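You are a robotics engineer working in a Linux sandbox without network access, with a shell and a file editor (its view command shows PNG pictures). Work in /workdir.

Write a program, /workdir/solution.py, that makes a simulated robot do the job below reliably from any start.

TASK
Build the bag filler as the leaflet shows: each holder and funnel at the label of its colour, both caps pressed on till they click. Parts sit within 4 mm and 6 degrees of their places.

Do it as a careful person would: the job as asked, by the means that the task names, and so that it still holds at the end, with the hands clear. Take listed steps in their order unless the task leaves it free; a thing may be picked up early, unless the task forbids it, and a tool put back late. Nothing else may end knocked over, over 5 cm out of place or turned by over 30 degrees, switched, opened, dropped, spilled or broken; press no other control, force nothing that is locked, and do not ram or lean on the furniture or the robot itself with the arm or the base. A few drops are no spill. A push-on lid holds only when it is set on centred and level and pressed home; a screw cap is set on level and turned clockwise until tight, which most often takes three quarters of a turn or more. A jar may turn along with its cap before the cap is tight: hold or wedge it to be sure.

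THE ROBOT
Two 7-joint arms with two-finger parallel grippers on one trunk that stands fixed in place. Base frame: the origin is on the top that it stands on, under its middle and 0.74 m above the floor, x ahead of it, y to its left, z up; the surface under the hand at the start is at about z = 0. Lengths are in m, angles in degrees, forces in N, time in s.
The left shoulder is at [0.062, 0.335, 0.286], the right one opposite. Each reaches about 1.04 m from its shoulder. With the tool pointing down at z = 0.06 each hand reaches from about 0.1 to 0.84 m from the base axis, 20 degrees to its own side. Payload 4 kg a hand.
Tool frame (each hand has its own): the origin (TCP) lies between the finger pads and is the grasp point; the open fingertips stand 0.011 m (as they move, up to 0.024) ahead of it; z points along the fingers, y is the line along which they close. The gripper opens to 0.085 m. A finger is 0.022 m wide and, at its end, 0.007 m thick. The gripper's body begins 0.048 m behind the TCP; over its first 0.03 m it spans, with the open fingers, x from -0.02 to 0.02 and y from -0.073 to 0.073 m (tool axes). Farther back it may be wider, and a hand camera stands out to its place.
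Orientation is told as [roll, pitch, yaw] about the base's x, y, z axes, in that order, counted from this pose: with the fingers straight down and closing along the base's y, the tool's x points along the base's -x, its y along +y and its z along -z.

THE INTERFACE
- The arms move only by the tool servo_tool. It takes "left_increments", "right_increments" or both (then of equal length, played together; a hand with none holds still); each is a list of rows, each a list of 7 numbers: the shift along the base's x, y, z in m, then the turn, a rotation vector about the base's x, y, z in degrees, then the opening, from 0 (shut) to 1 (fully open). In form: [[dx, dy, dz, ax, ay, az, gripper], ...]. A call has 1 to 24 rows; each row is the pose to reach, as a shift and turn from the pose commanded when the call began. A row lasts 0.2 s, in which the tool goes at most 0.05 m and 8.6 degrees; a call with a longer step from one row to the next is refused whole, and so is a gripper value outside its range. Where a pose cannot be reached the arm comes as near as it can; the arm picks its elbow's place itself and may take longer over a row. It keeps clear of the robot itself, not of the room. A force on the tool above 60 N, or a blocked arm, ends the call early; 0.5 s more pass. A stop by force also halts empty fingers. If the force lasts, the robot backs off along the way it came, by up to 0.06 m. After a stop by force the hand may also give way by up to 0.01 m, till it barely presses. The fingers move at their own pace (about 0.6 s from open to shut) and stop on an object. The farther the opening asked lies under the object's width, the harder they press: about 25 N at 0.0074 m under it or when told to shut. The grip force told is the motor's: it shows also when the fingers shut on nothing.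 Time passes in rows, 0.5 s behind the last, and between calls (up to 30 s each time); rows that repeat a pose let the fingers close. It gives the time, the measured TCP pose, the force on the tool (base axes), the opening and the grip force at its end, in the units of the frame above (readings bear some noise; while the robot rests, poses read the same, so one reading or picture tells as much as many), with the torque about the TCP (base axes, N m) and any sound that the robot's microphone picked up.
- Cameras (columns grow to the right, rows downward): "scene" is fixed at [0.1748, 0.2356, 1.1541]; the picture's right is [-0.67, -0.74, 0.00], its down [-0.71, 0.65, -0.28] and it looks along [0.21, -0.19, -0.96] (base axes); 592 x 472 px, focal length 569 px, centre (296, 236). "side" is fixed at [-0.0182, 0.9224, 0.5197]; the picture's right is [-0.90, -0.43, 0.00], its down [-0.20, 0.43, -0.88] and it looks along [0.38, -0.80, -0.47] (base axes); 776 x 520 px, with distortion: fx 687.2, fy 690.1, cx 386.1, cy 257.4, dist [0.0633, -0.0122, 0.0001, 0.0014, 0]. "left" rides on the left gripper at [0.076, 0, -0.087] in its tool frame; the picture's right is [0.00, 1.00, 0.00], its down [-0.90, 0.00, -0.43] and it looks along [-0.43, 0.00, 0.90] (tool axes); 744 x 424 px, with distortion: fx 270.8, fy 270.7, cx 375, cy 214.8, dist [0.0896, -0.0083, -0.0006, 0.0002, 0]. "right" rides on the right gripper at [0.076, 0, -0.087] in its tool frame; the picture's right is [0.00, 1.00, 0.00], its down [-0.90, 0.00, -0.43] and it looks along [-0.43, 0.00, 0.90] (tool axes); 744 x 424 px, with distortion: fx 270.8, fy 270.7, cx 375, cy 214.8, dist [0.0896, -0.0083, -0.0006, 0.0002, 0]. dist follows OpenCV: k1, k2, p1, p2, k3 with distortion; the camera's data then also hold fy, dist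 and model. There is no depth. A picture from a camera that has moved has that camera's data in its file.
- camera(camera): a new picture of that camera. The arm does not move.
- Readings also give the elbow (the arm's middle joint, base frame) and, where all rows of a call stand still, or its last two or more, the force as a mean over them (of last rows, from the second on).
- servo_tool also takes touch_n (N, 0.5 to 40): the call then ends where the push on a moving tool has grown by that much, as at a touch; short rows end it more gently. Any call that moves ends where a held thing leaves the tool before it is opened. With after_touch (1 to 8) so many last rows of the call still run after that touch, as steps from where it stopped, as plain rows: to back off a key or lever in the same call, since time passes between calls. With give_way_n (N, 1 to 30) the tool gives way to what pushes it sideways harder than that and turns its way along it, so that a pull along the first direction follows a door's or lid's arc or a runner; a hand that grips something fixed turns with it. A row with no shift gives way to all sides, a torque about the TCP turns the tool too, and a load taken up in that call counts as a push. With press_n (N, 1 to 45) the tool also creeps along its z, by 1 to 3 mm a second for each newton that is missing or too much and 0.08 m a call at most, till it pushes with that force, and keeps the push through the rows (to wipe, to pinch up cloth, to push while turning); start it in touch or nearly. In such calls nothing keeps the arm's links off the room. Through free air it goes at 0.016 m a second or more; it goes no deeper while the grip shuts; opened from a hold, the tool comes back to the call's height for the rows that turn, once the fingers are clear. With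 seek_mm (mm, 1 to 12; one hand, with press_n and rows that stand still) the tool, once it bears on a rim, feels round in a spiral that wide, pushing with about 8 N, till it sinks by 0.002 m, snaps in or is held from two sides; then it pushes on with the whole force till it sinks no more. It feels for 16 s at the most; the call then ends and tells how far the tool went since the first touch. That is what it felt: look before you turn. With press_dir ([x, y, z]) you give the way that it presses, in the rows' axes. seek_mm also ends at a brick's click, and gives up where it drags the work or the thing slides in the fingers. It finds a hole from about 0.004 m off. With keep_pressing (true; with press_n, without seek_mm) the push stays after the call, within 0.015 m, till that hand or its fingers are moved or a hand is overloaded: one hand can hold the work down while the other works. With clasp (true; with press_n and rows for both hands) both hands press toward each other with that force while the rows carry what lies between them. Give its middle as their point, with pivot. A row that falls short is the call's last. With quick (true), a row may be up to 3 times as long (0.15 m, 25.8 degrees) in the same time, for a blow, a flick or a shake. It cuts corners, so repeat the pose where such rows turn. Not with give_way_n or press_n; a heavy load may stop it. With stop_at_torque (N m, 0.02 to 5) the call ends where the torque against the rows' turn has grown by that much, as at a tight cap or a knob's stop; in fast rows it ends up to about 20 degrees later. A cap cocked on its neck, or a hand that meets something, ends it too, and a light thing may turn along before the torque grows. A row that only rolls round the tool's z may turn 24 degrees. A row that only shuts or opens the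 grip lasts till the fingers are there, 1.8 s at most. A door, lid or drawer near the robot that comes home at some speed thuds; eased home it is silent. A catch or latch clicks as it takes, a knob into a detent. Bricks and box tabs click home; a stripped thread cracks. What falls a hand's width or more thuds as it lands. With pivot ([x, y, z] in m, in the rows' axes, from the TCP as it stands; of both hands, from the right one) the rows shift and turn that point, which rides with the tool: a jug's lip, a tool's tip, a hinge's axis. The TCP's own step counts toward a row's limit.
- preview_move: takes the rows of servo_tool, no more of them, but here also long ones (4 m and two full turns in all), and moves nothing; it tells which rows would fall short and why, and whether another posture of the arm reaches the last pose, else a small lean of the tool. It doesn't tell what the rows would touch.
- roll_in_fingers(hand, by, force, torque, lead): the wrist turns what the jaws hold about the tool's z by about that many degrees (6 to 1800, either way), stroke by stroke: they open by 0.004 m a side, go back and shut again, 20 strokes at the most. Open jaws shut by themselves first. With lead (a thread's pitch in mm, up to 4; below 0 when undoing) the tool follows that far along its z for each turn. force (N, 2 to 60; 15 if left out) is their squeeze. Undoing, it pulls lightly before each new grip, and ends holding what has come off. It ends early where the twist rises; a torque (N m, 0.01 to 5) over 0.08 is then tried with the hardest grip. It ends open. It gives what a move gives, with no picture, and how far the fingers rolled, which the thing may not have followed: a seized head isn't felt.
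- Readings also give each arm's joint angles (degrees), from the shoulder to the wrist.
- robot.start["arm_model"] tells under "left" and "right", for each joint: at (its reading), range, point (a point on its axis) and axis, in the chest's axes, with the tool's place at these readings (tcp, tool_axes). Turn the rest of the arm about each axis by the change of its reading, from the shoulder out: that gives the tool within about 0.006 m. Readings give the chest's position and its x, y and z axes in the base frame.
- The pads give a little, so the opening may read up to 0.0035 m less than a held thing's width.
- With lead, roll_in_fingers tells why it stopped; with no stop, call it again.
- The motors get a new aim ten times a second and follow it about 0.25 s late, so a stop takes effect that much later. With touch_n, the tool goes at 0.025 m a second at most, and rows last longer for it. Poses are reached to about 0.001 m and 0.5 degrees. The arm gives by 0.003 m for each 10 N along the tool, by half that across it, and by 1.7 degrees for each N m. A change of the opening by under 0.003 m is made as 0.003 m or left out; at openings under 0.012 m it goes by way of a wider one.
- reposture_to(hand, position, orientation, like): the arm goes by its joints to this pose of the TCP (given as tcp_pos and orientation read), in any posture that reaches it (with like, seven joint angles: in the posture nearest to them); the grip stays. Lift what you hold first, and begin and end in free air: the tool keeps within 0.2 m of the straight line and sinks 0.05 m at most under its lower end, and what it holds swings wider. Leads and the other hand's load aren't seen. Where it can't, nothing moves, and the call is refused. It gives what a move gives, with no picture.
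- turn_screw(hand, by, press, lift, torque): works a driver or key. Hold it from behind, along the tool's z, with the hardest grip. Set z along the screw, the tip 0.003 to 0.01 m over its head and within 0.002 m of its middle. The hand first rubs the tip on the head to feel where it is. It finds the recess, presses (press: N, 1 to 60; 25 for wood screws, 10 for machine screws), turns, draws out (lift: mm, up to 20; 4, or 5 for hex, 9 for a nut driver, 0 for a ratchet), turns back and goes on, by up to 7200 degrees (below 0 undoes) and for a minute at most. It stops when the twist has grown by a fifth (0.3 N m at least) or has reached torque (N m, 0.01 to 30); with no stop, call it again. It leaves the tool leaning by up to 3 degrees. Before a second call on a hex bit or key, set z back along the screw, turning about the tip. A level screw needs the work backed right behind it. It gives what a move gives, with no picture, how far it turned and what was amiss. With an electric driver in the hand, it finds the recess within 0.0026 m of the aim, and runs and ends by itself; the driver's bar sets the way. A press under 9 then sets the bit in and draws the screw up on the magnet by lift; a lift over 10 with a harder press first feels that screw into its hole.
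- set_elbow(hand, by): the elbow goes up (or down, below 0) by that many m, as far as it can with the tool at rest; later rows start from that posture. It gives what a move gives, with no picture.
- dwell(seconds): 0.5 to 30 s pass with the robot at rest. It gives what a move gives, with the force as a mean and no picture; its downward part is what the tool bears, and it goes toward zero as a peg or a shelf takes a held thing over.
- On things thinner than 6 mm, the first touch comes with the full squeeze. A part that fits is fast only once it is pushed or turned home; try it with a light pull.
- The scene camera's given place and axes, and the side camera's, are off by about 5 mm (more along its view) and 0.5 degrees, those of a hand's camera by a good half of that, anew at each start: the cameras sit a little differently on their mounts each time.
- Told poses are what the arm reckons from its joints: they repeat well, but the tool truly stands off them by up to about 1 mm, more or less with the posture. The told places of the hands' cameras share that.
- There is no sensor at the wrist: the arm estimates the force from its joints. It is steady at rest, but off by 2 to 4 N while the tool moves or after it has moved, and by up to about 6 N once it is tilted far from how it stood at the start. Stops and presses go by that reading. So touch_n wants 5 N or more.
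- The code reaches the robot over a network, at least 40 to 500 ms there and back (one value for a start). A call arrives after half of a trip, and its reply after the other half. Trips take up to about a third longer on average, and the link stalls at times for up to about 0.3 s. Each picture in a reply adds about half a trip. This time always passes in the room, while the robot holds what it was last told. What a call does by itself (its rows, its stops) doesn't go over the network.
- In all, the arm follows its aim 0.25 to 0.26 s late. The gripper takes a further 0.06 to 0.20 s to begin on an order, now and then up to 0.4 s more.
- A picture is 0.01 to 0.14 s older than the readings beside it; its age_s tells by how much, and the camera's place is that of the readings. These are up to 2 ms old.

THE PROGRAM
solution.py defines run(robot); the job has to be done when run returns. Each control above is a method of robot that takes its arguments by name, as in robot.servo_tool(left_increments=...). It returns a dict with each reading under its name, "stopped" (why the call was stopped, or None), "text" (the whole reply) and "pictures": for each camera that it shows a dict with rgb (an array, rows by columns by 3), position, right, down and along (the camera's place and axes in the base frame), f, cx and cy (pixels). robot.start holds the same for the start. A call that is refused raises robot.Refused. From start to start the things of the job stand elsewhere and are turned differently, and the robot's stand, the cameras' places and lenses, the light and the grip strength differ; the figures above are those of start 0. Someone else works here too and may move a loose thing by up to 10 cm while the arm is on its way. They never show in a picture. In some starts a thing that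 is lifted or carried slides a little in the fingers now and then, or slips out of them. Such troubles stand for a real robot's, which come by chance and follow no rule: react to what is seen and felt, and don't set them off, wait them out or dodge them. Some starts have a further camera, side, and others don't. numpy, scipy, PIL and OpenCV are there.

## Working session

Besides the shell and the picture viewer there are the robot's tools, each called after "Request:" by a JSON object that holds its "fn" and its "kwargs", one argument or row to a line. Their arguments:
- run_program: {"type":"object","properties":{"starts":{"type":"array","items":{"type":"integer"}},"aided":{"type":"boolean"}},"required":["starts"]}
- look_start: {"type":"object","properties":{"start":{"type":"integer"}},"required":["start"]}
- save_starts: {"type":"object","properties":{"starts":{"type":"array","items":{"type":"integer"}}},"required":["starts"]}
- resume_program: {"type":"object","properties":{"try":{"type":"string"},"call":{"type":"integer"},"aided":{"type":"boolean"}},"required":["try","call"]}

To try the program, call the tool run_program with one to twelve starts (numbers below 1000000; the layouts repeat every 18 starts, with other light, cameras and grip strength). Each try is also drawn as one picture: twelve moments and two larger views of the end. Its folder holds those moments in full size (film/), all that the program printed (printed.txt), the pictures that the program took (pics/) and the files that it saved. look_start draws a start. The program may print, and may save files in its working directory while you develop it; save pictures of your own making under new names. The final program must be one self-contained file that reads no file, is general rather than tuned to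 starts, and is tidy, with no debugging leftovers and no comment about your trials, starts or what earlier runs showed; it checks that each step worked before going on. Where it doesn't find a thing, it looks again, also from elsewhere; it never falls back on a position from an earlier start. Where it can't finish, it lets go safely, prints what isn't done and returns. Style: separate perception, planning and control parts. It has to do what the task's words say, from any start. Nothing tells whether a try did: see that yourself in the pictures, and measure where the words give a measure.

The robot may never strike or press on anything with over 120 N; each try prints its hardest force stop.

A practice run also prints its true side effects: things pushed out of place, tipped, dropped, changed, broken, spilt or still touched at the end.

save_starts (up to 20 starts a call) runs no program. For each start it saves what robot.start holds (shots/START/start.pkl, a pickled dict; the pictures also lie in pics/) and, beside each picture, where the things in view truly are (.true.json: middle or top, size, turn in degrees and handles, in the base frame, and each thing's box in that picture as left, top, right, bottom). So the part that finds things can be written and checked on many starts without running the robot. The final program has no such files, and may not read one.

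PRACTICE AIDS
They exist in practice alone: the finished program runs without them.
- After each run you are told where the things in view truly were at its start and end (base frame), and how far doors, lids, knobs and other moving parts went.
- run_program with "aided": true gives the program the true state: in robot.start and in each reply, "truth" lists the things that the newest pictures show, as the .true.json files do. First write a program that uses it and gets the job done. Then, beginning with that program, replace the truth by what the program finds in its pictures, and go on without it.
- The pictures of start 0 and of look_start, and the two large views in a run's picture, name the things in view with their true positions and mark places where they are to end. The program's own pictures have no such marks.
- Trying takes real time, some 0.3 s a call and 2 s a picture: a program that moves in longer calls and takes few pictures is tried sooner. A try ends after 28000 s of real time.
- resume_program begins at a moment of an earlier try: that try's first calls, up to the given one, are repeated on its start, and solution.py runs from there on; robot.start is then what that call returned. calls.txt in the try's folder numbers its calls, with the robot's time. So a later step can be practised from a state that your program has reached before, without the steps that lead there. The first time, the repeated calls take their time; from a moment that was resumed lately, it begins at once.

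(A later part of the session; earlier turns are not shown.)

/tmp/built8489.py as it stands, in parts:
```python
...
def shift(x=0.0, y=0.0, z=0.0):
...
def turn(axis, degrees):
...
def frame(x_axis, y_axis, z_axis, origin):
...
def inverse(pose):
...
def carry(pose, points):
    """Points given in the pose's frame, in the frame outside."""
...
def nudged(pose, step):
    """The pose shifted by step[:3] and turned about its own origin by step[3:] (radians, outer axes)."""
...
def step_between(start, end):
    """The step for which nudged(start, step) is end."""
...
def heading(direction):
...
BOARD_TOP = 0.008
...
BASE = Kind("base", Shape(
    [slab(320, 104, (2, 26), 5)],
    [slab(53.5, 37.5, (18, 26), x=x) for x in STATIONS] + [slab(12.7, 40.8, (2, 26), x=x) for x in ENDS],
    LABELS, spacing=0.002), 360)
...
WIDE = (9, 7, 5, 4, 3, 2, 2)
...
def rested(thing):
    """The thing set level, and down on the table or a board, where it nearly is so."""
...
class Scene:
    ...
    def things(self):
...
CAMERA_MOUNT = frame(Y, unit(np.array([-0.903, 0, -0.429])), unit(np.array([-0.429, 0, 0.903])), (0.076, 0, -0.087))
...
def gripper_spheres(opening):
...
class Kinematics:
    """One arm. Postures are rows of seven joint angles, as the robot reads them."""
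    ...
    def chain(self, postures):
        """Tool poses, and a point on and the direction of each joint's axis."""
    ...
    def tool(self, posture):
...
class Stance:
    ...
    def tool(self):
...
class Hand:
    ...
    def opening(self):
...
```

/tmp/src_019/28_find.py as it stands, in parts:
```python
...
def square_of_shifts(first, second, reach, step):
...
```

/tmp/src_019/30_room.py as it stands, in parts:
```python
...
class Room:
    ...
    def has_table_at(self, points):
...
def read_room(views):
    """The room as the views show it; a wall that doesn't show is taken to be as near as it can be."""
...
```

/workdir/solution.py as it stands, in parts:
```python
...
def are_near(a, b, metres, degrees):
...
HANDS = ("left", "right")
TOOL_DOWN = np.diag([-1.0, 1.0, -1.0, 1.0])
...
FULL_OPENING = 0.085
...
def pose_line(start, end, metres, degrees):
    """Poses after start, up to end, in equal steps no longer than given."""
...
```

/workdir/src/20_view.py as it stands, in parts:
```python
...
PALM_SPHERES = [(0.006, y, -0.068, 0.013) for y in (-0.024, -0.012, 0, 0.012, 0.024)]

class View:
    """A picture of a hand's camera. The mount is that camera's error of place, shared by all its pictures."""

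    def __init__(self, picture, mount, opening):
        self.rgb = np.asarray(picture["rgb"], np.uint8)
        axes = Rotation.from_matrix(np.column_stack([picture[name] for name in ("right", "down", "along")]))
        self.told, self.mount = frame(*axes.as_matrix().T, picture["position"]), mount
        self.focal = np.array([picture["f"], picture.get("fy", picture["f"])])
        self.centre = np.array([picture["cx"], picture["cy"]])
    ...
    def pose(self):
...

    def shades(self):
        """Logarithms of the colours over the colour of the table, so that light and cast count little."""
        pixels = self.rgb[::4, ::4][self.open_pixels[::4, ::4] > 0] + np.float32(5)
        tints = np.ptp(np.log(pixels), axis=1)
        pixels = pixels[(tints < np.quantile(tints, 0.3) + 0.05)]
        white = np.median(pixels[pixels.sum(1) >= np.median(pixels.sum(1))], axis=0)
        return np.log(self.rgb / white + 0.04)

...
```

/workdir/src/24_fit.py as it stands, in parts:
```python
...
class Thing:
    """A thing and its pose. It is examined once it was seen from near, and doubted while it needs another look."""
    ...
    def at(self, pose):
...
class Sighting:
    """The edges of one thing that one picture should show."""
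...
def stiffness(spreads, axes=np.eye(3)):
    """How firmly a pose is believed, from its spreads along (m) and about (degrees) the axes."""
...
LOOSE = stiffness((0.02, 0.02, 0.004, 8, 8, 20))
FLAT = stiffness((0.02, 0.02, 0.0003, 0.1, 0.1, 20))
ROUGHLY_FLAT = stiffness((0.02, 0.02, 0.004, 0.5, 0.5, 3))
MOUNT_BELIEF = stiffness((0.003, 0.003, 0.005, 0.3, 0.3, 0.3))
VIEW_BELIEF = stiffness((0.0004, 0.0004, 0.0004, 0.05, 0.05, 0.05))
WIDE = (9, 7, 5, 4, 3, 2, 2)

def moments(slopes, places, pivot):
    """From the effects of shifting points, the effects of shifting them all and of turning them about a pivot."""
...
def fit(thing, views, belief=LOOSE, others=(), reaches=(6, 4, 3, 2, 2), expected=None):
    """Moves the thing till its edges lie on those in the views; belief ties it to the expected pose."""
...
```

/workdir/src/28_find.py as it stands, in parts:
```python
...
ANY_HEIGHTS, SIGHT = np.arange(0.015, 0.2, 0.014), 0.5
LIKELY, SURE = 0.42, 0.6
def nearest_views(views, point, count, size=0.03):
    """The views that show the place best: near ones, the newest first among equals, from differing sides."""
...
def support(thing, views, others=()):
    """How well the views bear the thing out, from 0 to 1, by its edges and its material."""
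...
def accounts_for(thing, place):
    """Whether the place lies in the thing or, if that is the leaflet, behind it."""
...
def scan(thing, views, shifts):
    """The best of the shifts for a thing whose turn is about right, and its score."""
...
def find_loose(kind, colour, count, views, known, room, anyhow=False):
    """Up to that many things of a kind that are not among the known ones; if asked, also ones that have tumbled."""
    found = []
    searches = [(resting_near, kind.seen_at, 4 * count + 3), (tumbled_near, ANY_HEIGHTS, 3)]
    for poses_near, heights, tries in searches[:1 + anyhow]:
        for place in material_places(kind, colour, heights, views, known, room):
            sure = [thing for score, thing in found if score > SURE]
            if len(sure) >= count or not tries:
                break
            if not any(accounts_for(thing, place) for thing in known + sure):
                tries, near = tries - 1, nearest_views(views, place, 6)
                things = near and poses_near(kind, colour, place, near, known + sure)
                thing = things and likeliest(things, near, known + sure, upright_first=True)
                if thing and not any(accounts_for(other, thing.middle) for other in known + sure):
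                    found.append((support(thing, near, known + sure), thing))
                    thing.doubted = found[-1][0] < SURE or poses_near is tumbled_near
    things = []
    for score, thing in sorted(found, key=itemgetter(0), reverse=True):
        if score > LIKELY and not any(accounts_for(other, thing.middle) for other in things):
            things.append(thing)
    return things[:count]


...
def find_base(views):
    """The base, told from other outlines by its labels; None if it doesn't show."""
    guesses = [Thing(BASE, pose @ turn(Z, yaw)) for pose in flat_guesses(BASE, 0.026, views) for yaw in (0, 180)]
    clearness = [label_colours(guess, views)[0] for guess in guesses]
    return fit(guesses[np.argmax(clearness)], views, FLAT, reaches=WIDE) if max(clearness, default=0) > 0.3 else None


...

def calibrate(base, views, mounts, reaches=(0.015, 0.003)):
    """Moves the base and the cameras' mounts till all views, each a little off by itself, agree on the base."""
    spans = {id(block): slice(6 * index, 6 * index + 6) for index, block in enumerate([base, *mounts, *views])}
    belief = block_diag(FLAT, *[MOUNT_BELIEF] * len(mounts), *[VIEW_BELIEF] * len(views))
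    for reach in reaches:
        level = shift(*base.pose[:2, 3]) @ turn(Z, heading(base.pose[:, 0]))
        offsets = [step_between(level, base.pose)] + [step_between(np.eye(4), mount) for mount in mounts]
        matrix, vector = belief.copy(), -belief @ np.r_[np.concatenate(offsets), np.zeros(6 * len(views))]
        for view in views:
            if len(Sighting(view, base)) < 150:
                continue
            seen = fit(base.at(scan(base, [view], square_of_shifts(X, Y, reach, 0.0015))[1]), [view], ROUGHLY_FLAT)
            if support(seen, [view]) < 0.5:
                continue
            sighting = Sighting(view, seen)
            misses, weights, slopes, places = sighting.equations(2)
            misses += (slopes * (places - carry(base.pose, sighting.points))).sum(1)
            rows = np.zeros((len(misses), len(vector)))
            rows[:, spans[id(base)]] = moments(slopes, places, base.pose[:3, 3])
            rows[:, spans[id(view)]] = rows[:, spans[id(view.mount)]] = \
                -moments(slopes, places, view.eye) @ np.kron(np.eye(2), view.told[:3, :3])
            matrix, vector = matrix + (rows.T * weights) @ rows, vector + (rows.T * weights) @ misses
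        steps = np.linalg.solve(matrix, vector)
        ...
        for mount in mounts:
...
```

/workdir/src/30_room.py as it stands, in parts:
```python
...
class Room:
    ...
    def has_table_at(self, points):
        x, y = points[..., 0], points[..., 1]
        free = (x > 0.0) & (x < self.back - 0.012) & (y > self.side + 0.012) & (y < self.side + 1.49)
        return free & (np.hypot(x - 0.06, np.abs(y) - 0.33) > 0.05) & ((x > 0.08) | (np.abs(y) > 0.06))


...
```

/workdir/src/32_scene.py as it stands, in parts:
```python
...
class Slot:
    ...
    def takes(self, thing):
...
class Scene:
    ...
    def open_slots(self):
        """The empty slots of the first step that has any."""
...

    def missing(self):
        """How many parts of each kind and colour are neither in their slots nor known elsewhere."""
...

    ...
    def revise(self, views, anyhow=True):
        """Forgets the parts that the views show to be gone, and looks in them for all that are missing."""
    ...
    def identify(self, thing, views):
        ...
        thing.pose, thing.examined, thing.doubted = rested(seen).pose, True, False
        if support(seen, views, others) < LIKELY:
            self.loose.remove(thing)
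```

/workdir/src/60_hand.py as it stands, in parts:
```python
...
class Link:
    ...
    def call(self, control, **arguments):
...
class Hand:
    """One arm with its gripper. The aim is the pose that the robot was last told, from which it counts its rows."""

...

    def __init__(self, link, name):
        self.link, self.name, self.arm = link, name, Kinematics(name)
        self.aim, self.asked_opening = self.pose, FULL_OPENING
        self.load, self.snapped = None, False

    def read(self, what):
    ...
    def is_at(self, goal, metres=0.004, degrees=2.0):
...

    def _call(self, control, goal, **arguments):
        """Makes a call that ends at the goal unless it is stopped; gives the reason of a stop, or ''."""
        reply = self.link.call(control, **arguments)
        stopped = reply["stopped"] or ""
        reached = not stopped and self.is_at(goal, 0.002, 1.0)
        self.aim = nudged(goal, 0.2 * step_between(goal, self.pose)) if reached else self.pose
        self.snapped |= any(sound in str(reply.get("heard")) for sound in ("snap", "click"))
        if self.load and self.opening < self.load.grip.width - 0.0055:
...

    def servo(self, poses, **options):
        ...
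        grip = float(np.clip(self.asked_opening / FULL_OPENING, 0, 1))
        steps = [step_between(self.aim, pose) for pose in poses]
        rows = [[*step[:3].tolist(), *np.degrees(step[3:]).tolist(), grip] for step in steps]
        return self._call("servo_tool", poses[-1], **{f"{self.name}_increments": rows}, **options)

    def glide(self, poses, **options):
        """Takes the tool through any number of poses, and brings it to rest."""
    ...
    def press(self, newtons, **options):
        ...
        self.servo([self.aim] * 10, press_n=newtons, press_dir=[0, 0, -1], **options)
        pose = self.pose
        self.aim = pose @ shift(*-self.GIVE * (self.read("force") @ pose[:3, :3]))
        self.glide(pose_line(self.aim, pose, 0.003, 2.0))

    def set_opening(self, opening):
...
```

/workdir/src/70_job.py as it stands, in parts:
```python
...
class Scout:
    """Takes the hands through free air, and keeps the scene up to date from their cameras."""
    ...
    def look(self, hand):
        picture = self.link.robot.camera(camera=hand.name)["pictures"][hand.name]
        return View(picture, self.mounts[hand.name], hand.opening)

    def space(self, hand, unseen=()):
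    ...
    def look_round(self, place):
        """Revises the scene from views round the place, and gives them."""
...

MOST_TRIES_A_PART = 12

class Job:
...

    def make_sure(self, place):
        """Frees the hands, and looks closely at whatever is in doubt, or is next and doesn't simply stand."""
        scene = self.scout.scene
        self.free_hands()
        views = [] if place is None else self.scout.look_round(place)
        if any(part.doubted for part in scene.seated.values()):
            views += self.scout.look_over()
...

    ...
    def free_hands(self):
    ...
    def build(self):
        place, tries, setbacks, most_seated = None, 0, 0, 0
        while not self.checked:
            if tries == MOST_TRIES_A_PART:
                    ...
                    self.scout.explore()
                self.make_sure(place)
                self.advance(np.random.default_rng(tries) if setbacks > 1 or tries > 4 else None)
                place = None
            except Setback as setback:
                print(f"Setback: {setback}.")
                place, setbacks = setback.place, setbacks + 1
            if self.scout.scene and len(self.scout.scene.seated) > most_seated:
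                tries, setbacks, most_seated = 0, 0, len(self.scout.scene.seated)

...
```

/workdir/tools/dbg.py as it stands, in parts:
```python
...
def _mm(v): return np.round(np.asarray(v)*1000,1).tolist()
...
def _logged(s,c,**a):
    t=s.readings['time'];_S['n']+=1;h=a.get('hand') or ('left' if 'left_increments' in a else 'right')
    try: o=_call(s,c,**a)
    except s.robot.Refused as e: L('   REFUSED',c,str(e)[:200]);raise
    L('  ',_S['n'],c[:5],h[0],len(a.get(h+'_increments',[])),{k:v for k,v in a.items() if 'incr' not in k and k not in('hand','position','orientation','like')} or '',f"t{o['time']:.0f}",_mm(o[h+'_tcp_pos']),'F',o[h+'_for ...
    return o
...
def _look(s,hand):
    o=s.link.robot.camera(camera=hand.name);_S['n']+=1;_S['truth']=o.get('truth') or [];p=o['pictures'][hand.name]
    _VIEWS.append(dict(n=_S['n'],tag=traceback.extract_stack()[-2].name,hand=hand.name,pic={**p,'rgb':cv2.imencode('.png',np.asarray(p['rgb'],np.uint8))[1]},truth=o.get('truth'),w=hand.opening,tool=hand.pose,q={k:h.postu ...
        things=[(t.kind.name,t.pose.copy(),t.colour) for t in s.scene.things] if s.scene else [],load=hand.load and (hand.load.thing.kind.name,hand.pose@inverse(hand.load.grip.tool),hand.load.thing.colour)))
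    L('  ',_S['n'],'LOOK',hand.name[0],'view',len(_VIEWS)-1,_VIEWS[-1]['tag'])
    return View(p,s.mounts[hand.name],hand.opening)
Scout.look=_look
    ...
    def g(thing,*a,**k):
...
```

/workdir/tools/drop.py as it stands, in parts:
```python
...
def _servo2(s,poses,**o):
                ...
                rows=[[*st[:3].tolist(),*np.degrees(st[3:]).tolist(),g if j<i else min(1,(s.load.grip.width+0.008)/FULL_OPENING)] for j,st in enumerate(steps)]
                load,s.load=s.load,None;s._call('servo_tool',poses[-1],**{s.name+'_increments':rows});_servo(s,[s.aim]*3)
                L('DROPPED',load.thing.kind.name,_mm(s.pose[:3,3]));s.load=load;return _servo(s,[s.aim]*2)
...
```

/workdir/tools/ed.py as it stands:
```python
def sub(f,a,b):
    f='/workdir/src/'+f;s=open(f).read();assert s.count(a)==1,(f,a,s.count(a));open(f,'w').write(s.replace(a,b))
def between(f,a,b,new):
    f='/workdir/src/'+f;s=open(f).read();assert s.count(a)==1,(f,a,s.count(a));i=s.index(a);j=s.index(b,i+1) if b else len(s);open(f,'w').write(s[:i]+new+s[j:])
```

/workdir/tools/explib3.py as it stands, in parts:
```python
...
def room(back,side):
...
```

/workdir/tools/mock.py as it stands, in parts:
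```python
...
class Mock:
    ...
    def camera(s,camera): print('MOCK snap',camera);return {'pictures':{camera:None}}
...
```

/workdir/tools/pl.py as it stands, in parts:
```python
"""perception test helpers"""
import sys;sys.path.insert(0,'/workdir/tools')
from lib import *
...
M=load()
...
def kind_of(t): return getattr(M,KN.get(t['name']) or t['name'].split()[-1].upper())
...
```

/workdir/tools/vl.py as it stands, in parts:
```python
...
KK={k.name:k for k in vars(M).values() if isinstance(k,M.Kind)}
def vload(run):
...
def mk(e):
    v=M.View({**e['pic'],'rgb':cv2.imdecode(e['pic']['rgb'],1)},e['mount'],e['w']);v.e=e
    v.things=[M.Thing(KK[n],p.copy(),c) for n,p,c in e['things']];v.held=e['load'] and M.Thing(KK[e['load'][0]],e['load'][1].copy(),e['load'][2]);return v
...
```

```bash
cd /workdir; export OMP_NUM_THREADS=1; rm -rf /tmp/src_020; cp -r src /tmp/src_020; cat tools/lib.py; grep -n "mount\|\.told\|view\.tool\|self\.tool" src/*.py | grep -v "^src/50" | cut -c1-150
cat > /tmp/e.py <<'EOF'
import sys; sys.path.insert(0,'/workdir/tools')
from ed import *
between('20_view.py','class View:','    def shades(self):','''class Calibration:
    """The errors in what one arm tells: of its camera's place (a step) and of its joints' zeros (radians)."""

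    def __init__(self, hand):
        self.arm, self.errors = Kinematics(hand), np.zeros(13)

    def drift(self, posture):
        """The small move that takes a told pose of the hand to the true one."""
        return self.arm.tool(posture + np.degrees(self.errors[6:])) @ inverse(self.arm.tool(posture))


class View:
    """A picture of a hand's camera, taken in that posture and with that opening."""

    def __init__(self, picture, calibration, posture, opening):
        self.rgb = np.asarray(picture["rgb"], np.uint8)
        axes = Rotation.from_matrix(np.column_stack([picture[name] for name in ("right", "down", "along")]))
        self.told, self.calibration, self.posture = frame(*axes.as_matrix().T, picture["position"]), calibration, posture
        self.focal = np.array([picture["f"], picture.get("fy", picture["f"])])
        self.centre = np.array([picture["cx"], picture["cy"]])
        self.lens = picture.get("dist", np.zeros(5))
        spheres = gripper_spheres(opening)
        self.gripper = np.vstack([spheres[spheres[:, 2] > -0.088], PALM_SPHERES])
        self.tool = self.pose = None
        self.correct()

    def correct(self):
        """Works out the true poses of the tool and the camera."""
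        mount = self.calibration.drift(self.posture) @ self.told
        self.tool, self.pose = mount @ inverse(CAMERA_MOUNT), mount @ nudged(np.eye(4), self.calibration.errors[:6])

    @property
    def eye(self):
        return self.pose[:3, 3]

''')
sub('24_fit.py','''MOUNT_BELIEF = stiffness((0.003, 0.003, 0.005, 0.3, 0.3, 0.3))
VIEW_BELIEF = stiffness((0.0004, 0.0004, 0.0004, 0.05, 0.05, 0.05))
''','''ARM_BELIEF = block_diag(stiffness((0.003, 0.003, 0.005, 0.3, 0.3, 0.3)), np.radians(0.1) ** -2 * np.eye(7))
VIEW_BELIEF = stiffness((0.0002, 0.0002, 0.0002, 0.04, 0.04, 0.04))
''')
between('28_find.py','def calibrate(',None,'''def landmark_equations(thing, view, others, reach):
    """For a thing that the view shows well near its pose: its edges' misses in pixels, their weights, and how they
    depend on the thing's pose, on the camera's and on the joints' angles. None if it doesn't show well."""
    if np.linalg.norm(thing.middle - view.eye) > SIGHT or len(Sighting(view, thing, others)) < 40:
        return None
    seen = fit(thing.at(scan(thing, [view], square_of_shifts(X, Y, reach, 0.0015))[1]), [view], ROUGHLY_FLAT, others)
    if support(seen, [view], others) < 0.55:
        return None
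    sighting = Sighting(view, seen, others)
    misses, weights, slopes, places = sighting.equations(2)
    _, (pivots,), (axes,) = view.calibration.arm.chain(view.posture)
    return (misses + (slopes * (places - carry(thing.pose, sighting.points))).sum(1),
            weights * min(1, 60 / len(sighting)) ** 0.5, moments(slopes, places, thing.pose[:3, 3]),
            -moments(slopes, places, view.eye) @ np.kron(np.eye(2), view.pose[:3, :3]),
            -np.column_stack([moments(slopes, places, pivot)[:, 3:] @ axis for pivot, axis in zip(pivots, axes)]))


def calibrate(things, views, reaches):
    """Moves the things and sets the arms' errors till all views, each a little off by itself, agree on the things."""
    arms = list(dict.fromkeys(view.calibration for view in views))
    rests = [rested(thing.at(thing.pose)).pose for thing in things]
    beliefs = {**{thing: FLAT if thing.kind is BASE else LOOSE for thing in things},
               **dict.fromkeys(arms, ARM_BELIEF), **dict.fromkeys(views, VIEW_BELIEF)}
    ends = np.cumsum([len(belief) for belief in beliefs.values()])
    spans = dict(zip(beliefs, map(slice, [0, *ends], ends)))
    rests[0] = shift(*things[0].pose[:2, 3]) @ turn(Z, heading(things[0].pose[:, 0]))
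    for reach in reaches:
        offsets = [step_between(rest, thing.pose) for rest, thing in zip(rests, things)] + [arm.errors for arm in arms]
        matrix = block_diag(*beliefs.values())
        vector = -matrix @ np.concatenate([*offsets, np.zeros(6 * len(views))])
        for thing, view in itertools.product(things, views):
            equations = landmark_equations(thing, view, [other for other in things if other is not thing], reach)
            if equations:
                misses, weights, by_thing, by_camera, by_joints = equations
                rows, columns = np.hstack([by_thing, by_camera, by_camera, by_joints]), \\
                    np.r_[spans[thing], spans[view], spans[view.calibration]]
                matrix[np.ix_(columns, columns)] += (rows.T * weights) @ rows
                vector[columns] += (rows.T * weights) @ misses
        steps = np.linalg.solve(matrix, vector)
        for thing in things:
            thing.pose = nudged(thing.pose, steps[spans[thing]])
        for arm in arms:
            arm.errors = arm.errors + steps[spans[arm]]
        for view in views:
            view.correct()
''')
EOF
python3 /tmp/e.py
cat > tools/t_cal.py <<'EOF'
from vl import *
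import sys
np.set_printoptions(precision=2,suppress=True,linewidth=170)
def fresh(E,n):
    cal={h:M.Calibration(h) for h in M.HANDS};V=[]
    for e in E[:n]:
        v=M.View({**e['pic'],'rgb':cv2.imdecode(e['pic']['rgb'],1)},cal[e['hand']],e['q'][e['hand']],e['w']);v.e=e;V.append(v)
    return V,cal
def things_at(e): return [M.Thing(KK[n],p.copy(),c) for n,p,c in e['things']]
def truths(E,first):
    tr={(t['name'],tuple(t['centre'])):t for e in E[:first] for t in e['truth']};good=[]
    for th in things_at(E[first]):
        c=[t for t in tr.values() if kind_of(t) is th.kind]
        if not c or th.kind in (*M.BOARDS,M.LEAFLET): continue
        t=min(c,key=lambda t:np.linalg.norm(th.middle-t['centre']));d=np.array(t['centre'])-th.middle
        if np.linalg.norm(d)<0.008: d[2]=0;good.append(th.at(M.shift(*d)@th.pose))
    return good
def resid(V,good):
    out={}
    for v in V:
        for th in good:
            q=M.landmark_equations(th,v,[g for g in good if g is not th],0.006)
            if q: out.setdefault(v.e['hand'],[]).append(np.sqrt((q[1]*q[0]**2).sum()/q[1].sum()))
    return {h[0]:(len(x),round(float(np.sqrt(np.mean(np.square(x)))),2),round(float(max(x)),1)) for h,x in out.items()}
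if __name__=='__main__':
  for run in sys.argv[1:]:
    E=vload(run);first=[i for i,e in enumerate(E) if e['tag']=='take'][0];n0=[i for i,e in enumerate(E) if e['things']][0];n1=n0+6
    V,cal=fresh(E,first+1);good=truths(E,first)
    base=M.find_base(V[:n0]);t0=time.process_time()
    M.calibrate([base],V[:n0],(0.015,0.003));[v.correct() for v in V];print(run,n0,first,'base only',resid(V[:n1],good),resid(V[n1:],good))
    T=[base]+[t for t in things_at(E[n0]) if t.kind not in (*M.BOARDS,M.LEAFLET,M.BASE)];t0=time.process_time()
    M.calibrate(T,V[:n1],(0.006,0.002));t1=time.process_time();[v.correct() for v in V];print('    all',resid(V[:n1],good),resid(V[n1:],good),'cpu %.0f'%(t1-t0))
    print('    err',np.array([min(np.linalg.norm(t.middle-g.middle) for g in good)*1e3 for t in T]))
EOF
python3 tools/t_cal.py 020_start31 020_start30 020_start19 020_start18 020_start20 020_start34
```

```text
import glob,sys,pickle,numpy as np
def load(*extra):
    src=''.join(open(f).read() for f in sorted(glob.glob('/workdir/src/*.py'))+list(extra))
    import os;fn=f'/tmp/built{os.getpid()}.py';open(fn,'w').write(src)
    import importlib.util
    sp=importlib.util.spec_from_file_location('built',fn);m=importlib.util.module_from_spec(sp);sys.modules['built']=m;sp.loader.exec_module(m);return m
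src/20_view.py:12:    """A picture of a hand's camera. The mount is that camera's error of place, shared by all its pictures."""
src/20_view.py:14:    def __init__(self, picture, mount, opening):
src/20_view.py:17:        self.told, self.mount = frame(*axes.as_matrix().T, picture["position"]), mount
src/20_view.py:21:        self.tool = self.told @ inverse(CAMERA_MOUNT)
src/20_view.py:27:        return self.told @ self.mount
src/20_view.py:66:        rays, middles = points.reshape(-1, 3) - self.eye, carry(self.tool, self.gripper[:, :3]) - self.eye
src/28_find.py:383:def calibrate(base, views, mounts, reaches=(0.015, 0.003)):
src/28_find.py:384:    """Moves the base and the cameras' mounts till all views, each a little off by itself, agree on the base."""
src/28_find.py:385:    spans = {id(block): slice(6 * index, 6 * index + 6) for index, block in enumerate([base, *mounts, *views])}
src/28_find.py:386:    belief = block_diag(FLAT, *[MOUNT_BELIEF] * len(mounts), *[VIEW_BELIEF] * len(views))
src/28_find.py:389:        offsets = [step_between(level, base.pose)] + [step_between(np.eye(4), mount) for mount in mounts]
src/28_find.py:402:            rows[:, spans[id(view)]] = rows[:, spans[id(view.mount)]] = \
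src/28_find.py:403:                -moments(slopes, places, view.eye) @ np.kron(np.eye(2), view.told[:3, :3])
src/28_find.py:407:        for mount in mounts:
src/28_find.py:408:            mount[:] = nudged(mount, steps[spans[id(mount)]])
src/32_scene.py:79:    axes, pads = view.tool[:3, :3], shift(*view.tool[:3, 3])
src/32_scene.py:195:        """Sets the poses right after the cameras' mounts have been."""
src/70_job.py:22:        self.mounts = {name: np.eye(4) for name in HANDS}
src/70_job.py:23:        self.room = read_room([View(robot.start["pictures"][name], self.mounts[name], FULL_OPENING) for name in HANDS])
src/70_job.py:28:        return View(picture, self.mounts[hand.name], hand.opening)
src/70_job.py:89:        """Finds the room, the base, the cameras' true mounts and all parts."""
src/70_job.py:90:        views, mounts, base = [], list(self.mounts.values()), None
src/70_job.py:98:        calibrate(base, views, mounts)
src/70_job.py:102:        calibrate(base, views, mounts, (0.006, 0.002))
020_start31 18 49 base only {'r': (71, 1.07, 2.3), 'l': (39, 0.94, 3.7)} {'r': (109, 1.39, 3.4), 'l': (3, 0.76, 1.0)}
    all {'r': (72, 0.96, 2.2), 'l': (40, 1.0, 3.5)} {'r': (107, 1.47, 4.8), 'l': (3, 0.94, 1.2)} cpu 21
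    err [  0.39   1.25   1.3    0.85   2.41   1.07   1.08   1.24   0.83   0.79   0.84 319.14   1.2    1.05   0.67]
020_start30 17 23 base only {'r': (70, 0.62, 2.3), 'l': (50, 0.74, 2.1)} {'l': (5, 0.94, 1.4)}
    all {'r': (71, 0.6, 2.2), 'l': (50, 0.76, 2.4)} {'l': (5, 0.52, 0.8)} cpu 22
    err [0.71 0.87 0.68 0.47 0.34 0.36 0.24 0.22 0.43 0.31 1.17 0.86 0.32 0.41 0.26]
020_start19 18 28 base only {'r': (71, 1.35, 3.4), 'l': (44, 0.93, 3.4)} {'r': (19, 2.77, 6.6)}
    all {'r': (71, 0.87, 1.9), 'l': (44, 1.21, 3.4)} {'r': (19, 1.07, 2.6)} cpu 20
    err [0.73 1.12 1.02 1.83 1.1  1.01 1.14 0.85 1.   1.   0.5  1.21 1.07 1.02 1.02]
020_start18 18 32 base only {'r': (77, 0.82, 2.3), 'l': (40, 0.79, 1.3)} {'r': (34, 1.19, 3.2)}
    all {'r': (77, 0.61, 2.7), 'l': (39, 0.45, 1.1)} {'r': (35, 0.68, 1.5)} cpu 22
    err [0.29 0.56 0.48 0.32 0.54 0.75 0.32 0.67 0.85 0.54 0.98 0.43 0.52 0.78 0.87]
020_start20 18 32 base only {'r': (75, 1.08, 6.5), 'l': (54, 0.74, 2.4)} {'r': (28, 1.25, 3.0), 'l': (13, 0.98, 1.7)}
    all {'r': (76, 0.85, 2.0), 'l': (54, 0.65, 2.8)} {'r': (28, 1.13, 3.1), 'l': (13, 0.73, 1.3)} cpu 24
    err [0.37 1.1  0.46 0.09 0.82 0.77 0.83 1.03 1.06 0.99 0.12 1.22 1.14 0.77 1.56]
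020_start34 18 24 base only {'r': (78, 0.71, 2.0), 'l': (49, 0.98, 3.7)} {'r': (7, 0.72, 1.1)}
    all {'r': (78, 0.85, 2.4), 'l': (51, 1.12, 3.4)} {'r': (7, 1.11, 1.4)} cpu 23
    err [0.33 1.27 1.43 0.97 0.63 0.47 0.75 1.57 1.04 0.93 0.49 1.25 0.9  0.88 1.12]
```

```bash
cd /workdir; export OMP_NUM_THREADS=1; cat > /tmp/e.py <<'EOF'
import sys; sys.path.insert(0,'/workdir/tools')
from ed import *
sub('28_find.py','''    rests = [rested(thing.at(thing.pose)).pose for thing in things]
    beliefs = {**{thing: FLAT if thing.kind is BASE else LOOSE for thing in things},
''','''    rests = [thing.pose for thing in things]
    beliefs = {**{thing: FLAT if stands_flat(thing) else LOOSE for thing in things},
''')
sub('28_find.py','''    rests[0] = shift(*things[0].pose[:2, 3]) @ turn(Z, heading(things[0].pose[:, 0]))
''','')
sub('28_find.py','''def calibrate(''','''def stands_flat(thing):
    """Whether the thing stands upright on the table or a board."""
    return thing.pose[2, 2] > 0.9999 and min(abs(thing.pose[2, 3] - height) for height in (0, BOARD_TOP)) < 0.0002


def calibrate(''')
sub('28_find.py','''    return fit(guesses[np.argmax(clearness)], views, FLAT, reaches=WIDE) if max(clearness, default=0) > 0.3 else None''',
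'''    if max(clearness, default=0) < 0.3:
        return None
    pose = fit(guesses[np.argmax(clearness)], views, FLAT, reaches=WIDE).pose
    return Thing(BASE, shift(*pose[:2, 3]) @ turn(Z, heading(pose[:, 0])))''')
EOF
python3 /tmp/e.py
cat > tools/t_b.py <<'EOF'
from t_cal import *
def sups(T,V,good):
    s=[];e=[]
    for t in T[1:]:
        n=M.nearest_views(V,t.middle,6);o=[x for x in T if x is not t];f=M.fit(t.at(t.pose),n,others=o);d=min(np.linalg.norm((f.middle-g.middle)[:2]) for g in good)*1e3
        if d<20: s.append(M.support(f,n,o));e.append(d)
    return 'sup mean %.3f min %.2f err mean %.2f max %.1f'%(np.mean(s),min(s),np.mean(e),max(e))
for run in sys.argv[1:]:
    E=vload(run);first=[i for i,e in enumerate(E) if e['tag']=='take'][0];n0=[i for i,e in enumerate(E) if e['things']][0];n1=n0+6
    V,cal=fresh(E,first+1);good=truths(E,first)
    base=M.find_base(V[:n0]);T=[base]+[t for t in things_at(E[n0]) if t.kind not in (*M.BOARDS,M.LEAFLET,M.BASE)]
    for h in cal: cal[h].errors[:6]=M.step_between(np.eye(4),[e for e in E if e['hand']==h][-1]['mount'])
    [v.correct() for v in V];print(run,'old ',sups(T,V,good))
    for h in cal: cal[h].errors[:]=0
    [v.correct() for v in V]
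    M.calibrate([base],V[:n0],(0.015,0.003));[v.correct() for v in V];print('   base18',sups(T,V,good))
    M.calibrate(T,V[:n1],(0.005,));[v.correct() for v in V];print('   all 1 ',sups(T,V,good),sum(map(M.stands_flat,T)),base.pose[2,3]*1e3)
EOF
python3 tools/t_b.py 020_start31 020_start30 020_start19 > /tmp/o1 & python3 tools/t_b.py 020_start18 020_start20 020_start34; wait; cat /tmp/o1
```

```text
020_start18 old  sup mean 0.788 min 0.73 err mean 0.85 max 1.4
   base18 sup mean 0.776 min 0.67 err mean 0.78 max 1.3
   all 1  sup mean 0.795 min 0.73 err mean 0.41 max 0.9 8 0.2747700831532466
020_start20 old  sup mean 0.733 min 0.41 err mean 0.52 max 1.0
   base18 sup mean 0.740 min 0.40 err mean 0.56 max 1.1
   all 1  sup mean 0.748 min 0.43 err mean 0.49 max 1.2 10 0.29743705432508943
020_start34 old  sup mean 0.743 min 0.67 err mean 0.77 max 1.2
   base18 sup mean 0.743 min 0.67 err mean 0.64 max 1.1
   all 1  sup mean 0.750 min 0.68 err mean 0.67 max 1.0 10 0.45761729805560764
020_start31 old  sup mean 0.581 min 0.40 err mean 2.45 max 4.4
   base18 sup mean 0.552 min 0.26 err mean 1.88 max 4.3
   all 1  sup mean 0.693 min 0.61 err mean 0.94 max 1.3 9 0.15429580961650396
020_start30 old  sup mean 0.765 min 0.68 err mean 0.59 max 1.4
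   base18 sup mean 0.784 min 0.74 err mean 0.29 max 0.6
   all 1  sup mean 0.785 min 0.74 err mean 0.35 max 0.9 10 0.33378529025959175
020_start19 old  sup mean 0.682 min 0.62 err mean 0.64 max 1.3
   base18 sup mean 0.603 min 0.39 err mean 0.90 max 1.3
   all 1  sup mean 0.685 min 0.62 err mean 0.80 max 1.6 10 0.012171516444113772
```

```bash
cd /workdir; export OMP_NUM_THREADS=1; cat > tools/t_b.py <<'EOF'
from t_cal import *
def sups(T,V,good):
    s=[];e=[]
    for t in T[1:]:
        n=M.nearest_views(V,t.middle,6);o=[x for x in T if x is not t];f=M.fit(t.at(t.pose),n,others=o);d=min(np.linalg.norm((f.middle-g.middle)[:2]) for g in good)*1e3
        if d<20: s.append(M.support(f,n,o));e.append(d)
    return '%.3f %.2f e %.2f %.1f |'%(np.mean(s),min(s),np.mean(e),max(e))
for run in sys.argv[1:]:
  E=vload(run);first=[i for i,e in enumerate(E) if e['tag']=='take'][0];n0=[i for i,e in enumerate(E) if e['things']][0];n1=n0+6
  V,cal=fresh(E,first+1);good=truths(E,first);b0=M.find_base(V[:n0])
  for vb in ((0.0002,0.04),(0.0005,0.08)):
    M.VIEW_BELIEF=M.stiffness([vb[0]]*3+[vb[1]]*3);out=[]
    for h in cal: cal[h].errors[:]=0
    [v.correct() for v in V]
    base=b0.at(b0.pose);T=[base]+[t for t in things_at(E[n0]) if t.kind not in (*M.BOARDS,M.LEAFLET,M.BASE)];B=[t for t in things_at(E[n0]) if t.kind in M.BOARDS]
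    for b in B: b.pose=M.shift(*b.pose[:2,3])@M.turn(M.Z,M.heading(b.pose[:,0]))
    M.calibrate([base],V[:n0],(0.015,0.003));[v.correct() for v in V];out.append(sups(T,V[:n0],good))
    M.calibrate([base]+B,V[:n0],(0.005,));[v.correct() for v in V];out.append(sups(T,V[:n0],good))
    M.calibrate(T,V[:n1],(0.005,));[v.correct() for v in V];out.append(sups(T,V,good));print(run,vb,*out)
EOF
python3 tools/t_b.py 020_start31 020_start30 020_start19 > /tmp/o1 & python3 tools/t_b.py 020_start18 020_start20 020_start34; wait; cat /tmp/o1
```

```text
020_start18 (0.0002, 0.04) 0.797 0.75 e 0.83 1.3 | 0.797 0.75 e 0.78 1.2 | 0.796 0.73 e 0.43 0.9 |
020_start18 (0.0005, 0.08) 0.797 0.75 e 0.81 1.3 | 0.798 0.76 e 0.72 1.1 | 0.794 0.73 e 0.57 0.9 |
020_start20 (0.0002, 0.04) 0.756 0.57 e 0.58 1.1 | 0.759 0.57 e 0.58 1.1 | 0.744 0.42 e 0.52 1.2 |
020_start20 (0.0005, 0.08) 0.756 0.56 e 0.50 1.0 | 0.757 0.56 e 0.60 1.2 | 0.748 0.42 e 0.45 1.2 |
020_start34 (0.0002, 0.04) 0.744 0.67 e 0.65 1.3 | 0.741 0.66 e 0.72 1.3 | 0.750 0.68 e 0.65 1.0 |
020_start34 (0.0005, 0.08) 0.744 0.67 e 0.70 1.3 | 0.740 0.64 e 0.74 1.5 | 0.748 0.68 e 0.62 1.0 |
020_start31 (0.0002, 0.04) 0.629 0.37 e 1.53 4.1 | 0.632 0.37 e 1.55 4.1 | 0.688 0.60 e 1.09 1.6 |
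020_start31 (0.0005, 0.08) 0.641 0.40 e 1.59 4.2 | 0.644 0.40 e 1.60 4.1 | 0.679 0.58 e 1.25 1.8 |
020_start30 (0.0002, 0.04) 0.790 0.74 e 0.26 0.6 | 0.785 0.74 e 0.39 0.9 | 0.789 0.74 e 0.33 1.0 |
020_start30 (0.0005, 0.08) 0.788 0.73 e 0.25 0.6 | 0.787 0.73 e 0.42 1.0 | 0.785 0.73 e 0.36 0.8 |
020_start19 (0.0002, 0.04) 0.625 0.50 e 0.79 1.1 | 0.678 0.59 e 0.88 1.7 | 0.684 0.62 e 0.90 1.7 |
020_start19 (0.0005, 0.08) 0.671 0.57 e 0.82 1.5 | 0.676 0.58 e 0.83 1.5 | 0.682 0.60 e 0.99 1.8 |
```

```bash
cd /workdir; export OMP_NUM_THREADS=1; cat > /tmp/e.py <<'EOF'
import sys; sys.path.insert(0,'/workdir/tools')
from ed import *
sub('24_fit.py','stiffness((0.0002, 0.0002, 0.0002, 0.04, 0.04, 0.04))','stiffness((0.0003, 0.0003, 0.0003, 0.06, 0.06, 0.06))')
# hand
sub('60_hand.py','''        self.link, self.name, self.arm = link, name, Kinematics(name)
        self.aim, self.asked_opening = self.pose, FULL_OPENING
''','''        self.link, self.name, self.arm, self.calibration = link, name, Kinematics(name), Calibration(name)
        self.told_aim, self.asked_opening = self.told_pose, FULL_OPENING
''')
sub('60_hand.py','''    """One arm with its gripper. The aim is the pose that the robot was last told, from which it counts its rows."""''',
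'''    """One arm with its gripper. The aim is the pose last commanded, from which the robot counts its rows.
    Told poses are as the robot reckons them; all others are set right by the calibration."""''')
sub('60_hand.py','''    @property
    def pose(self):
        pose = shift(*self.read("tcp_pos"))
        pose[:3, :3] = Rotation.from_euler("xyz", self.read("orientation"), degrees=True).as_matrix()
        return pose @ TOOL_DOWN
''','''    @property
    def told_pose(self):
        pose = shift(*self.read("tcp_pos"))
        pose[:3, :3] = Rotation.from_euler("xyz", self.read("orientation"), degrees=True).as_matrix()
        return pose @ TOOL_DOWN

    @property
    def pose(self):
        return self.calibration.drift(self.posture) @ self.told_pose

    @property
    def aim(self):
        return self.calibration.drift(self.posture) @ self.told_aim
''')
sub('60_hand.py','''    def _call(self, control, goal, **arguments):
        """Makes a call that ends at the goal unless it is stopped; gives the reason of a stop, or ''."""
        reply = self.link.call(control, **arguments)
        stopped = reply["stopped"] or ""
        reached = not stopped and self.is_at(goal, 0.002, 1.0)
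        self.aim = nudged(goal, 0.2 * step_between(goal, self.pose)) if reached else self.pose
''','''    def view(self, picture):
        return View(picture, self.calibration, self.posture, self.opening)

    def _call(self, control, told_goal, **arguments):
        """Makes a call that ends at the goal unless it is stopped; gives the reason of a stop, or ''."""
        reply = self.link.call(control, **arguments)
        stopped = reply["stopped"] or ""
        reached = not stopped and are_near(self.told_pose, told_goal, 0.002, 1.0)
        self.told_aim = nudged(told_goal, (0.2 if reached else 1) * step_between(told_goal, self.told_pose))
''')
sub('60_hand.py','''        steps = [step_between(self.aim, pose) for pose in poses]
        rows = [[*step[:3].tolist(), *np.degrees(step[3:]).tolist(), grip] for step in steps]
        return self._call("servo_tool", poses[-1], **{f"{self.name}_increments": rows}, **options)
''','''        told = inverse(self.calibration.drift(self.posture)) @ np.array(poses)
        steps = [step_between(self.told_aim, pose) for pose in told]
        rows = [[*step[:3].tolist(), *np.degrees(step[3:]).tolist(), grip] for step in steps]
        return self._call("servo_tool", told[-1], **{f"{self.name}_increments": rows}, **options)
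''')
sub('60_hand.py','''        pose = self.pose
        self.aim = pose @ shift(*-self.GIVE * (self.read("force") @ pose[:3, :3]))
        self.glide(pose_line(self.aim, pose, 0.003, 2.0))
''','''        self.told_aim = self.told_pose @ shift(*-self.GIVE * (self.read("force") @ self.told_pose[:3, :3]))
        self.glide(pose_line(self.aim, self.pose, 0.003, 2.0))
''')
# scout
sub('70_job.py','''        self.mounts = {name: np.eye(4) for name in HANDS}
        self.room = read_room([View(robot.start["pictures"][name], self.mounts[name], FULL_OPENING) for name in HANDS])
''','''        self.room = read_room([hand.view(robot.start["pictures"][name]) for name, hand in self.hands.items()])
''')
sub('70_job.py','''        picture = self.link.robot.camera(camera=hand.name)["pictures"][hand.name]
        return View(picture, self.mounts[hand.name], hand.opening)
''','''        return hand.view(self.link.robot.camera(camera=hand.name)["pictures"][hand.name])
''')
sub('70_job.py','''        """Finds the room, the base, the cameras' true mounts and all parts."""
        views, mounts, base = [], list(self.mounts.values()), None
''','''        """Finds the room, the base and all parts, and calibrates the arms on them."""
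        views, base = [], None
''')
sub('70_job.py','calibrate(base, views, mounts)\n','calibrate([base], views, (0.015, 0.003))\n')
sub('70_job.py','calibrate(base, views, mounts, (0.006, 0.002))\n','calibrate([base, *self.scene.loose], views, (0.006, 0.002))\n')
sub('32_scene.py','''        """Sets the poses right after the cameras' mounts have been."""
        for thing in self.loose:
            rested(fit(thing, nearest_views(views, thing.middle, 6), others=self.things))
        for thing in self.fixtures:
            fit(thing, views, FLAT, [self.base])
''','''        """Sets the poses right after a calibration, and seeks again the parts that were missing or in doubt."""
        self.loose = [thing for thing in self.loose if not thing.doubted]
        for thing in self.loose:
            rested(fit(thing, nearest_views(views, thing.middle, 6), others=self.things))
        for thing in self.fixtures:
            fit(thing, views, FLAT, [self.base])
        self.revise(views, anyhow=False)
''')
sub('32_scene.py','''        if support(seen, views, others) < LIKELY:
            self.loose.remove(thing)''','''        if support(seen, views, others) < LIKELY or not self.room.has_table_at(seen.middle):
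            self.loose.remove(thing)''')
sub('30_room.py','''        x, y = points[..., 0], points[..., 1]
        free = (x > 0.0) & (x < self.back - 0.012) & (y > self.side + 0.012) & (y < self.side + 1.49)
''','''        """Which points lie on or over free table."""
        x, y, z = np.moveaxis(points, -1, 0)
        free = (x > 0) & (x < self.back - 0.008) & (y > self.side + 0.008) & (y < self.side + 1.49) & (z >= 0)
''')
sub('28_find.py','''                if thing and not any(accounts_for(other, thing.middle) for other in known + sure):
''','''                if thing and room.has_table_at(thing.middle) \\
                        and not any(accounts_for(other, thing.middle) for other in known + sure):
''')
sub('32_scene.py','''    def missing(self):''','''    def forget_next_parts(self):
        self.loose = [thing for thing in self.loose if not any(slot.takes(thing) for slot in self.open_slots())]

    def missing(self):''')
sub('70_job.py','''    def make_sure(self, place):
        """Frees the hands, and looks closely at whatever is in doubt, or is next and doesn't simply stand."""
        scene = self.scout.scene
        self.free_hands()
        views = [] if place is None else self.scout.look_round(place)
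''','''    def make_sure(self, place, afresh):
        """Frees the hands, and looks closely at whatever is in doubt, or is next and doesn't simply stand.
        Afresh, it seeks the next parts all over the table as if they had never been seen."""
        scene = self.scout.scene
        self.free_hands()
        views = [] if place is None else self.scout.look_round(place)
        if afresh:
            scene.forget_next_parts()
''')
sub('70_job.py','''        place, tries, setbacks, most_seated = None, 0, 0, 0
''','''        place, afresh, tries, setbacks, most_seated = None, False, 0, 0, 0
''')
sub('70_job.py','''                self.make_sure(place)
''','''                self.make_sure(place, afresh)
''')
sub('70_job.py','''                place = None
            except Setback as setback:
                print(f"Setback: {setback}.")
                place, setbacks = setback.place, setbacks + 1
''','''                place, afresh = None, False
            except Setback as setback:
                print(f"Setback: {setback}.")
                setbacks += 1
                place, afresh = setback.place, setbacks % 4 == 0
''')
sub('70_job.py','MOST_TRIES_A_PART = 12','MOST_TRIES_A_PART = 16')
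EOF
python3 /tmp/e.py; grep -n "\.aim = \|mounts" src/*.py tools/*.py | cut -c1-140
python3 - <<'EOF'
s=open('/workdir/tools/dbg.py').read()
s=s.replace("mount=s.mounts[hand.name].copy(),","errors=hand.calibration.errors.copy(),").replace("return View(p,s.mounts[hand.name],hand.opening)","return hand.view(p)")
s=s.replace("_mm(o[h+'_tcp_pos'])","_mm(_S['hands'][h].pose[:3,3])").replace("    try: o=_call(s,c,**a)","    try: o=_call(s,c,**a)")
s+='''
_sci=Scout.__init__
def _sci2(s,robot): _sci(s,robot);_S['hands']=s.hands
Scout.__init__=_sci2
'''
open('/workdir/tools/dbg.py','w').write(s)
s=open('/workdir/tools/drop.py').read()
s=s.replace("s._call('servo_tool',poses[-1],","s._call('servo_tool',inverse(s.calibration.drift(s.posture))@poses[-1],")
open('/workdir/tools/drop.py','w').write(s)
s=open('/workdir/tools/vl.py').read()
s=s.replace("    v=M.View({**e['pic'],'rgb':cv2.imdecode(e['pic']['rgb'],1)},e['mount'],e['w']);v.e=e","    c=M.Calibration(e['hand']);c.errors=e['errors'] if 'errors' in e else np.r_[M.step_between(np.eye(4),e['mount']),np.zeros(7)]\n    v=M.View({**e['pic'],'rgb':cv2.imdecode(e['pic']['rgb'],1)},c,e['q'][e['hand']],e['w']);v.e=e")
open('/workdir/tools/vl.py','w').write(s)
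EOF
(echo "DECK_P=0.5;SALT=1"; cat tools/drop.py) > /tmp/x.py; tools/build.sh; python3 -m pyflakes solution.py 2>&1 | head -5; du -sh runs; df -h /workdir | tail -1
```

```text
tools/ba.py:7:def views_of(path,mounts=None):
tools/ba.py:8:    L=pickle.load(open(path,'rb'));mounts=mounts or {h:np.eye(4) for h in M.HANDS}
tools/ba.py:11:        if e['hand'] not in mounts: continue
tools/ba.py:12:        v=M.View(e['pic'],mounts[e['hand']],e['w'][e['hand']] if isinstance(e['w'],dict) else e['w']);v.tag=e['tag'];v.hand=e
tools/ba.py:13:    return V,mounts
tools/ba.py:25:def bundle(views,things,mounts,names,params,free,reaches=(6,4,3,2,2,2,2),viewerr=True,log=True):
tools/ba.py:26:    hs=list(mounts);nt=len(things);nv=len(views)
tools/ba.py:53:        for k,h in enumerate(hs): pri[oM+6*k:oM+6*k+6]=1/np.array([0.003]*3+[0.006]*3)**2;cur[oM+6*k:oM+6*k+6]=M.step_between
tools/ba.py:57:        for k,h in enumerate(hs): mounts[h][:]=mounts[h]@M.nudged(np.eye(4),x[oM+6*k:oM+6*k+6])
tools/ba.py:64:        for h in hs: print(h,(M.step_between(np.eye(4),mounts[h])*([1000]*3+[57.3]*3)).round(2))
tools/dbg.py:24:    _VIEWS.append(dict(n=_S['n'],tag=traceback.extract_stack()[-2].name,hand=hand.name,pic={**p,'rgb':cv2.imencode('.png',np
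tools/dbg.py:27:    return View(p,s.mounts[hand.name],hand.opening)
tools/pl.py:10:    L=pickle.load(open(path,'rb'));mounts={h:np.eye(4) for h in M.HANDS};V=[]
tools/pl.py:12:        if e['hand'] not in mounts: continue
tools/pl.py:13:        v=M.View(e['pic'],mounts[e['hand']],e['w'][e['hand']]);v.tag=e['tag'];v.hand=e['hand'];v.truth=e['truth'];V.append(v)
tools/pl.py:14:    return V,mounts
tools/t_find.py:4:    V,mounts=views_of(sorted(glob.glob(f'runs/0[01][9012]_start{s}/log.pkl'))[-1]);S=[v for v in V if v.tag=='survey'];T=a
tools/t_find.py:6:    M.calibrate(things[:2],[v for v in V if v.tag in('survey','base')],list(mounts.values()))
tools/t_find2.py:6:    V,mounts=views_of(sorted(glob.glob(f'runs/0[01][90]_start{s}/log.pkl'))[-1]);return V,[v for v in V if v.tag=='survey
tools/t_find2.py:9:    V,S,T,mounts=data(s);t0=time.time()
tools/t_find2.py:12:    base=M.find_base(S);M.calibrate(base,[v for v in V if v.tag in('survey','base')],list(mounts.values()))
tools/t_find2.py:25:    pickle.dump(dict(room=(room.back,room.side),things=[(t.kind.name,t.pose,t.colour) for t in things],mounts=mounts),op
tools/t_find2.py:27:    V,S,T,mounts=data(s);d=pickle.load(open(f'/workdir/view/scene{s}.pkl','rb'))
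tools/t_find2.py:28:    for h in mounts: mounts[h][:]=d['mounts'][h]
2745 solution.py
python3.13: No module named pyflakes
4.6G	runs
/dev/vda        252G  6.1G   76G   8% /
```

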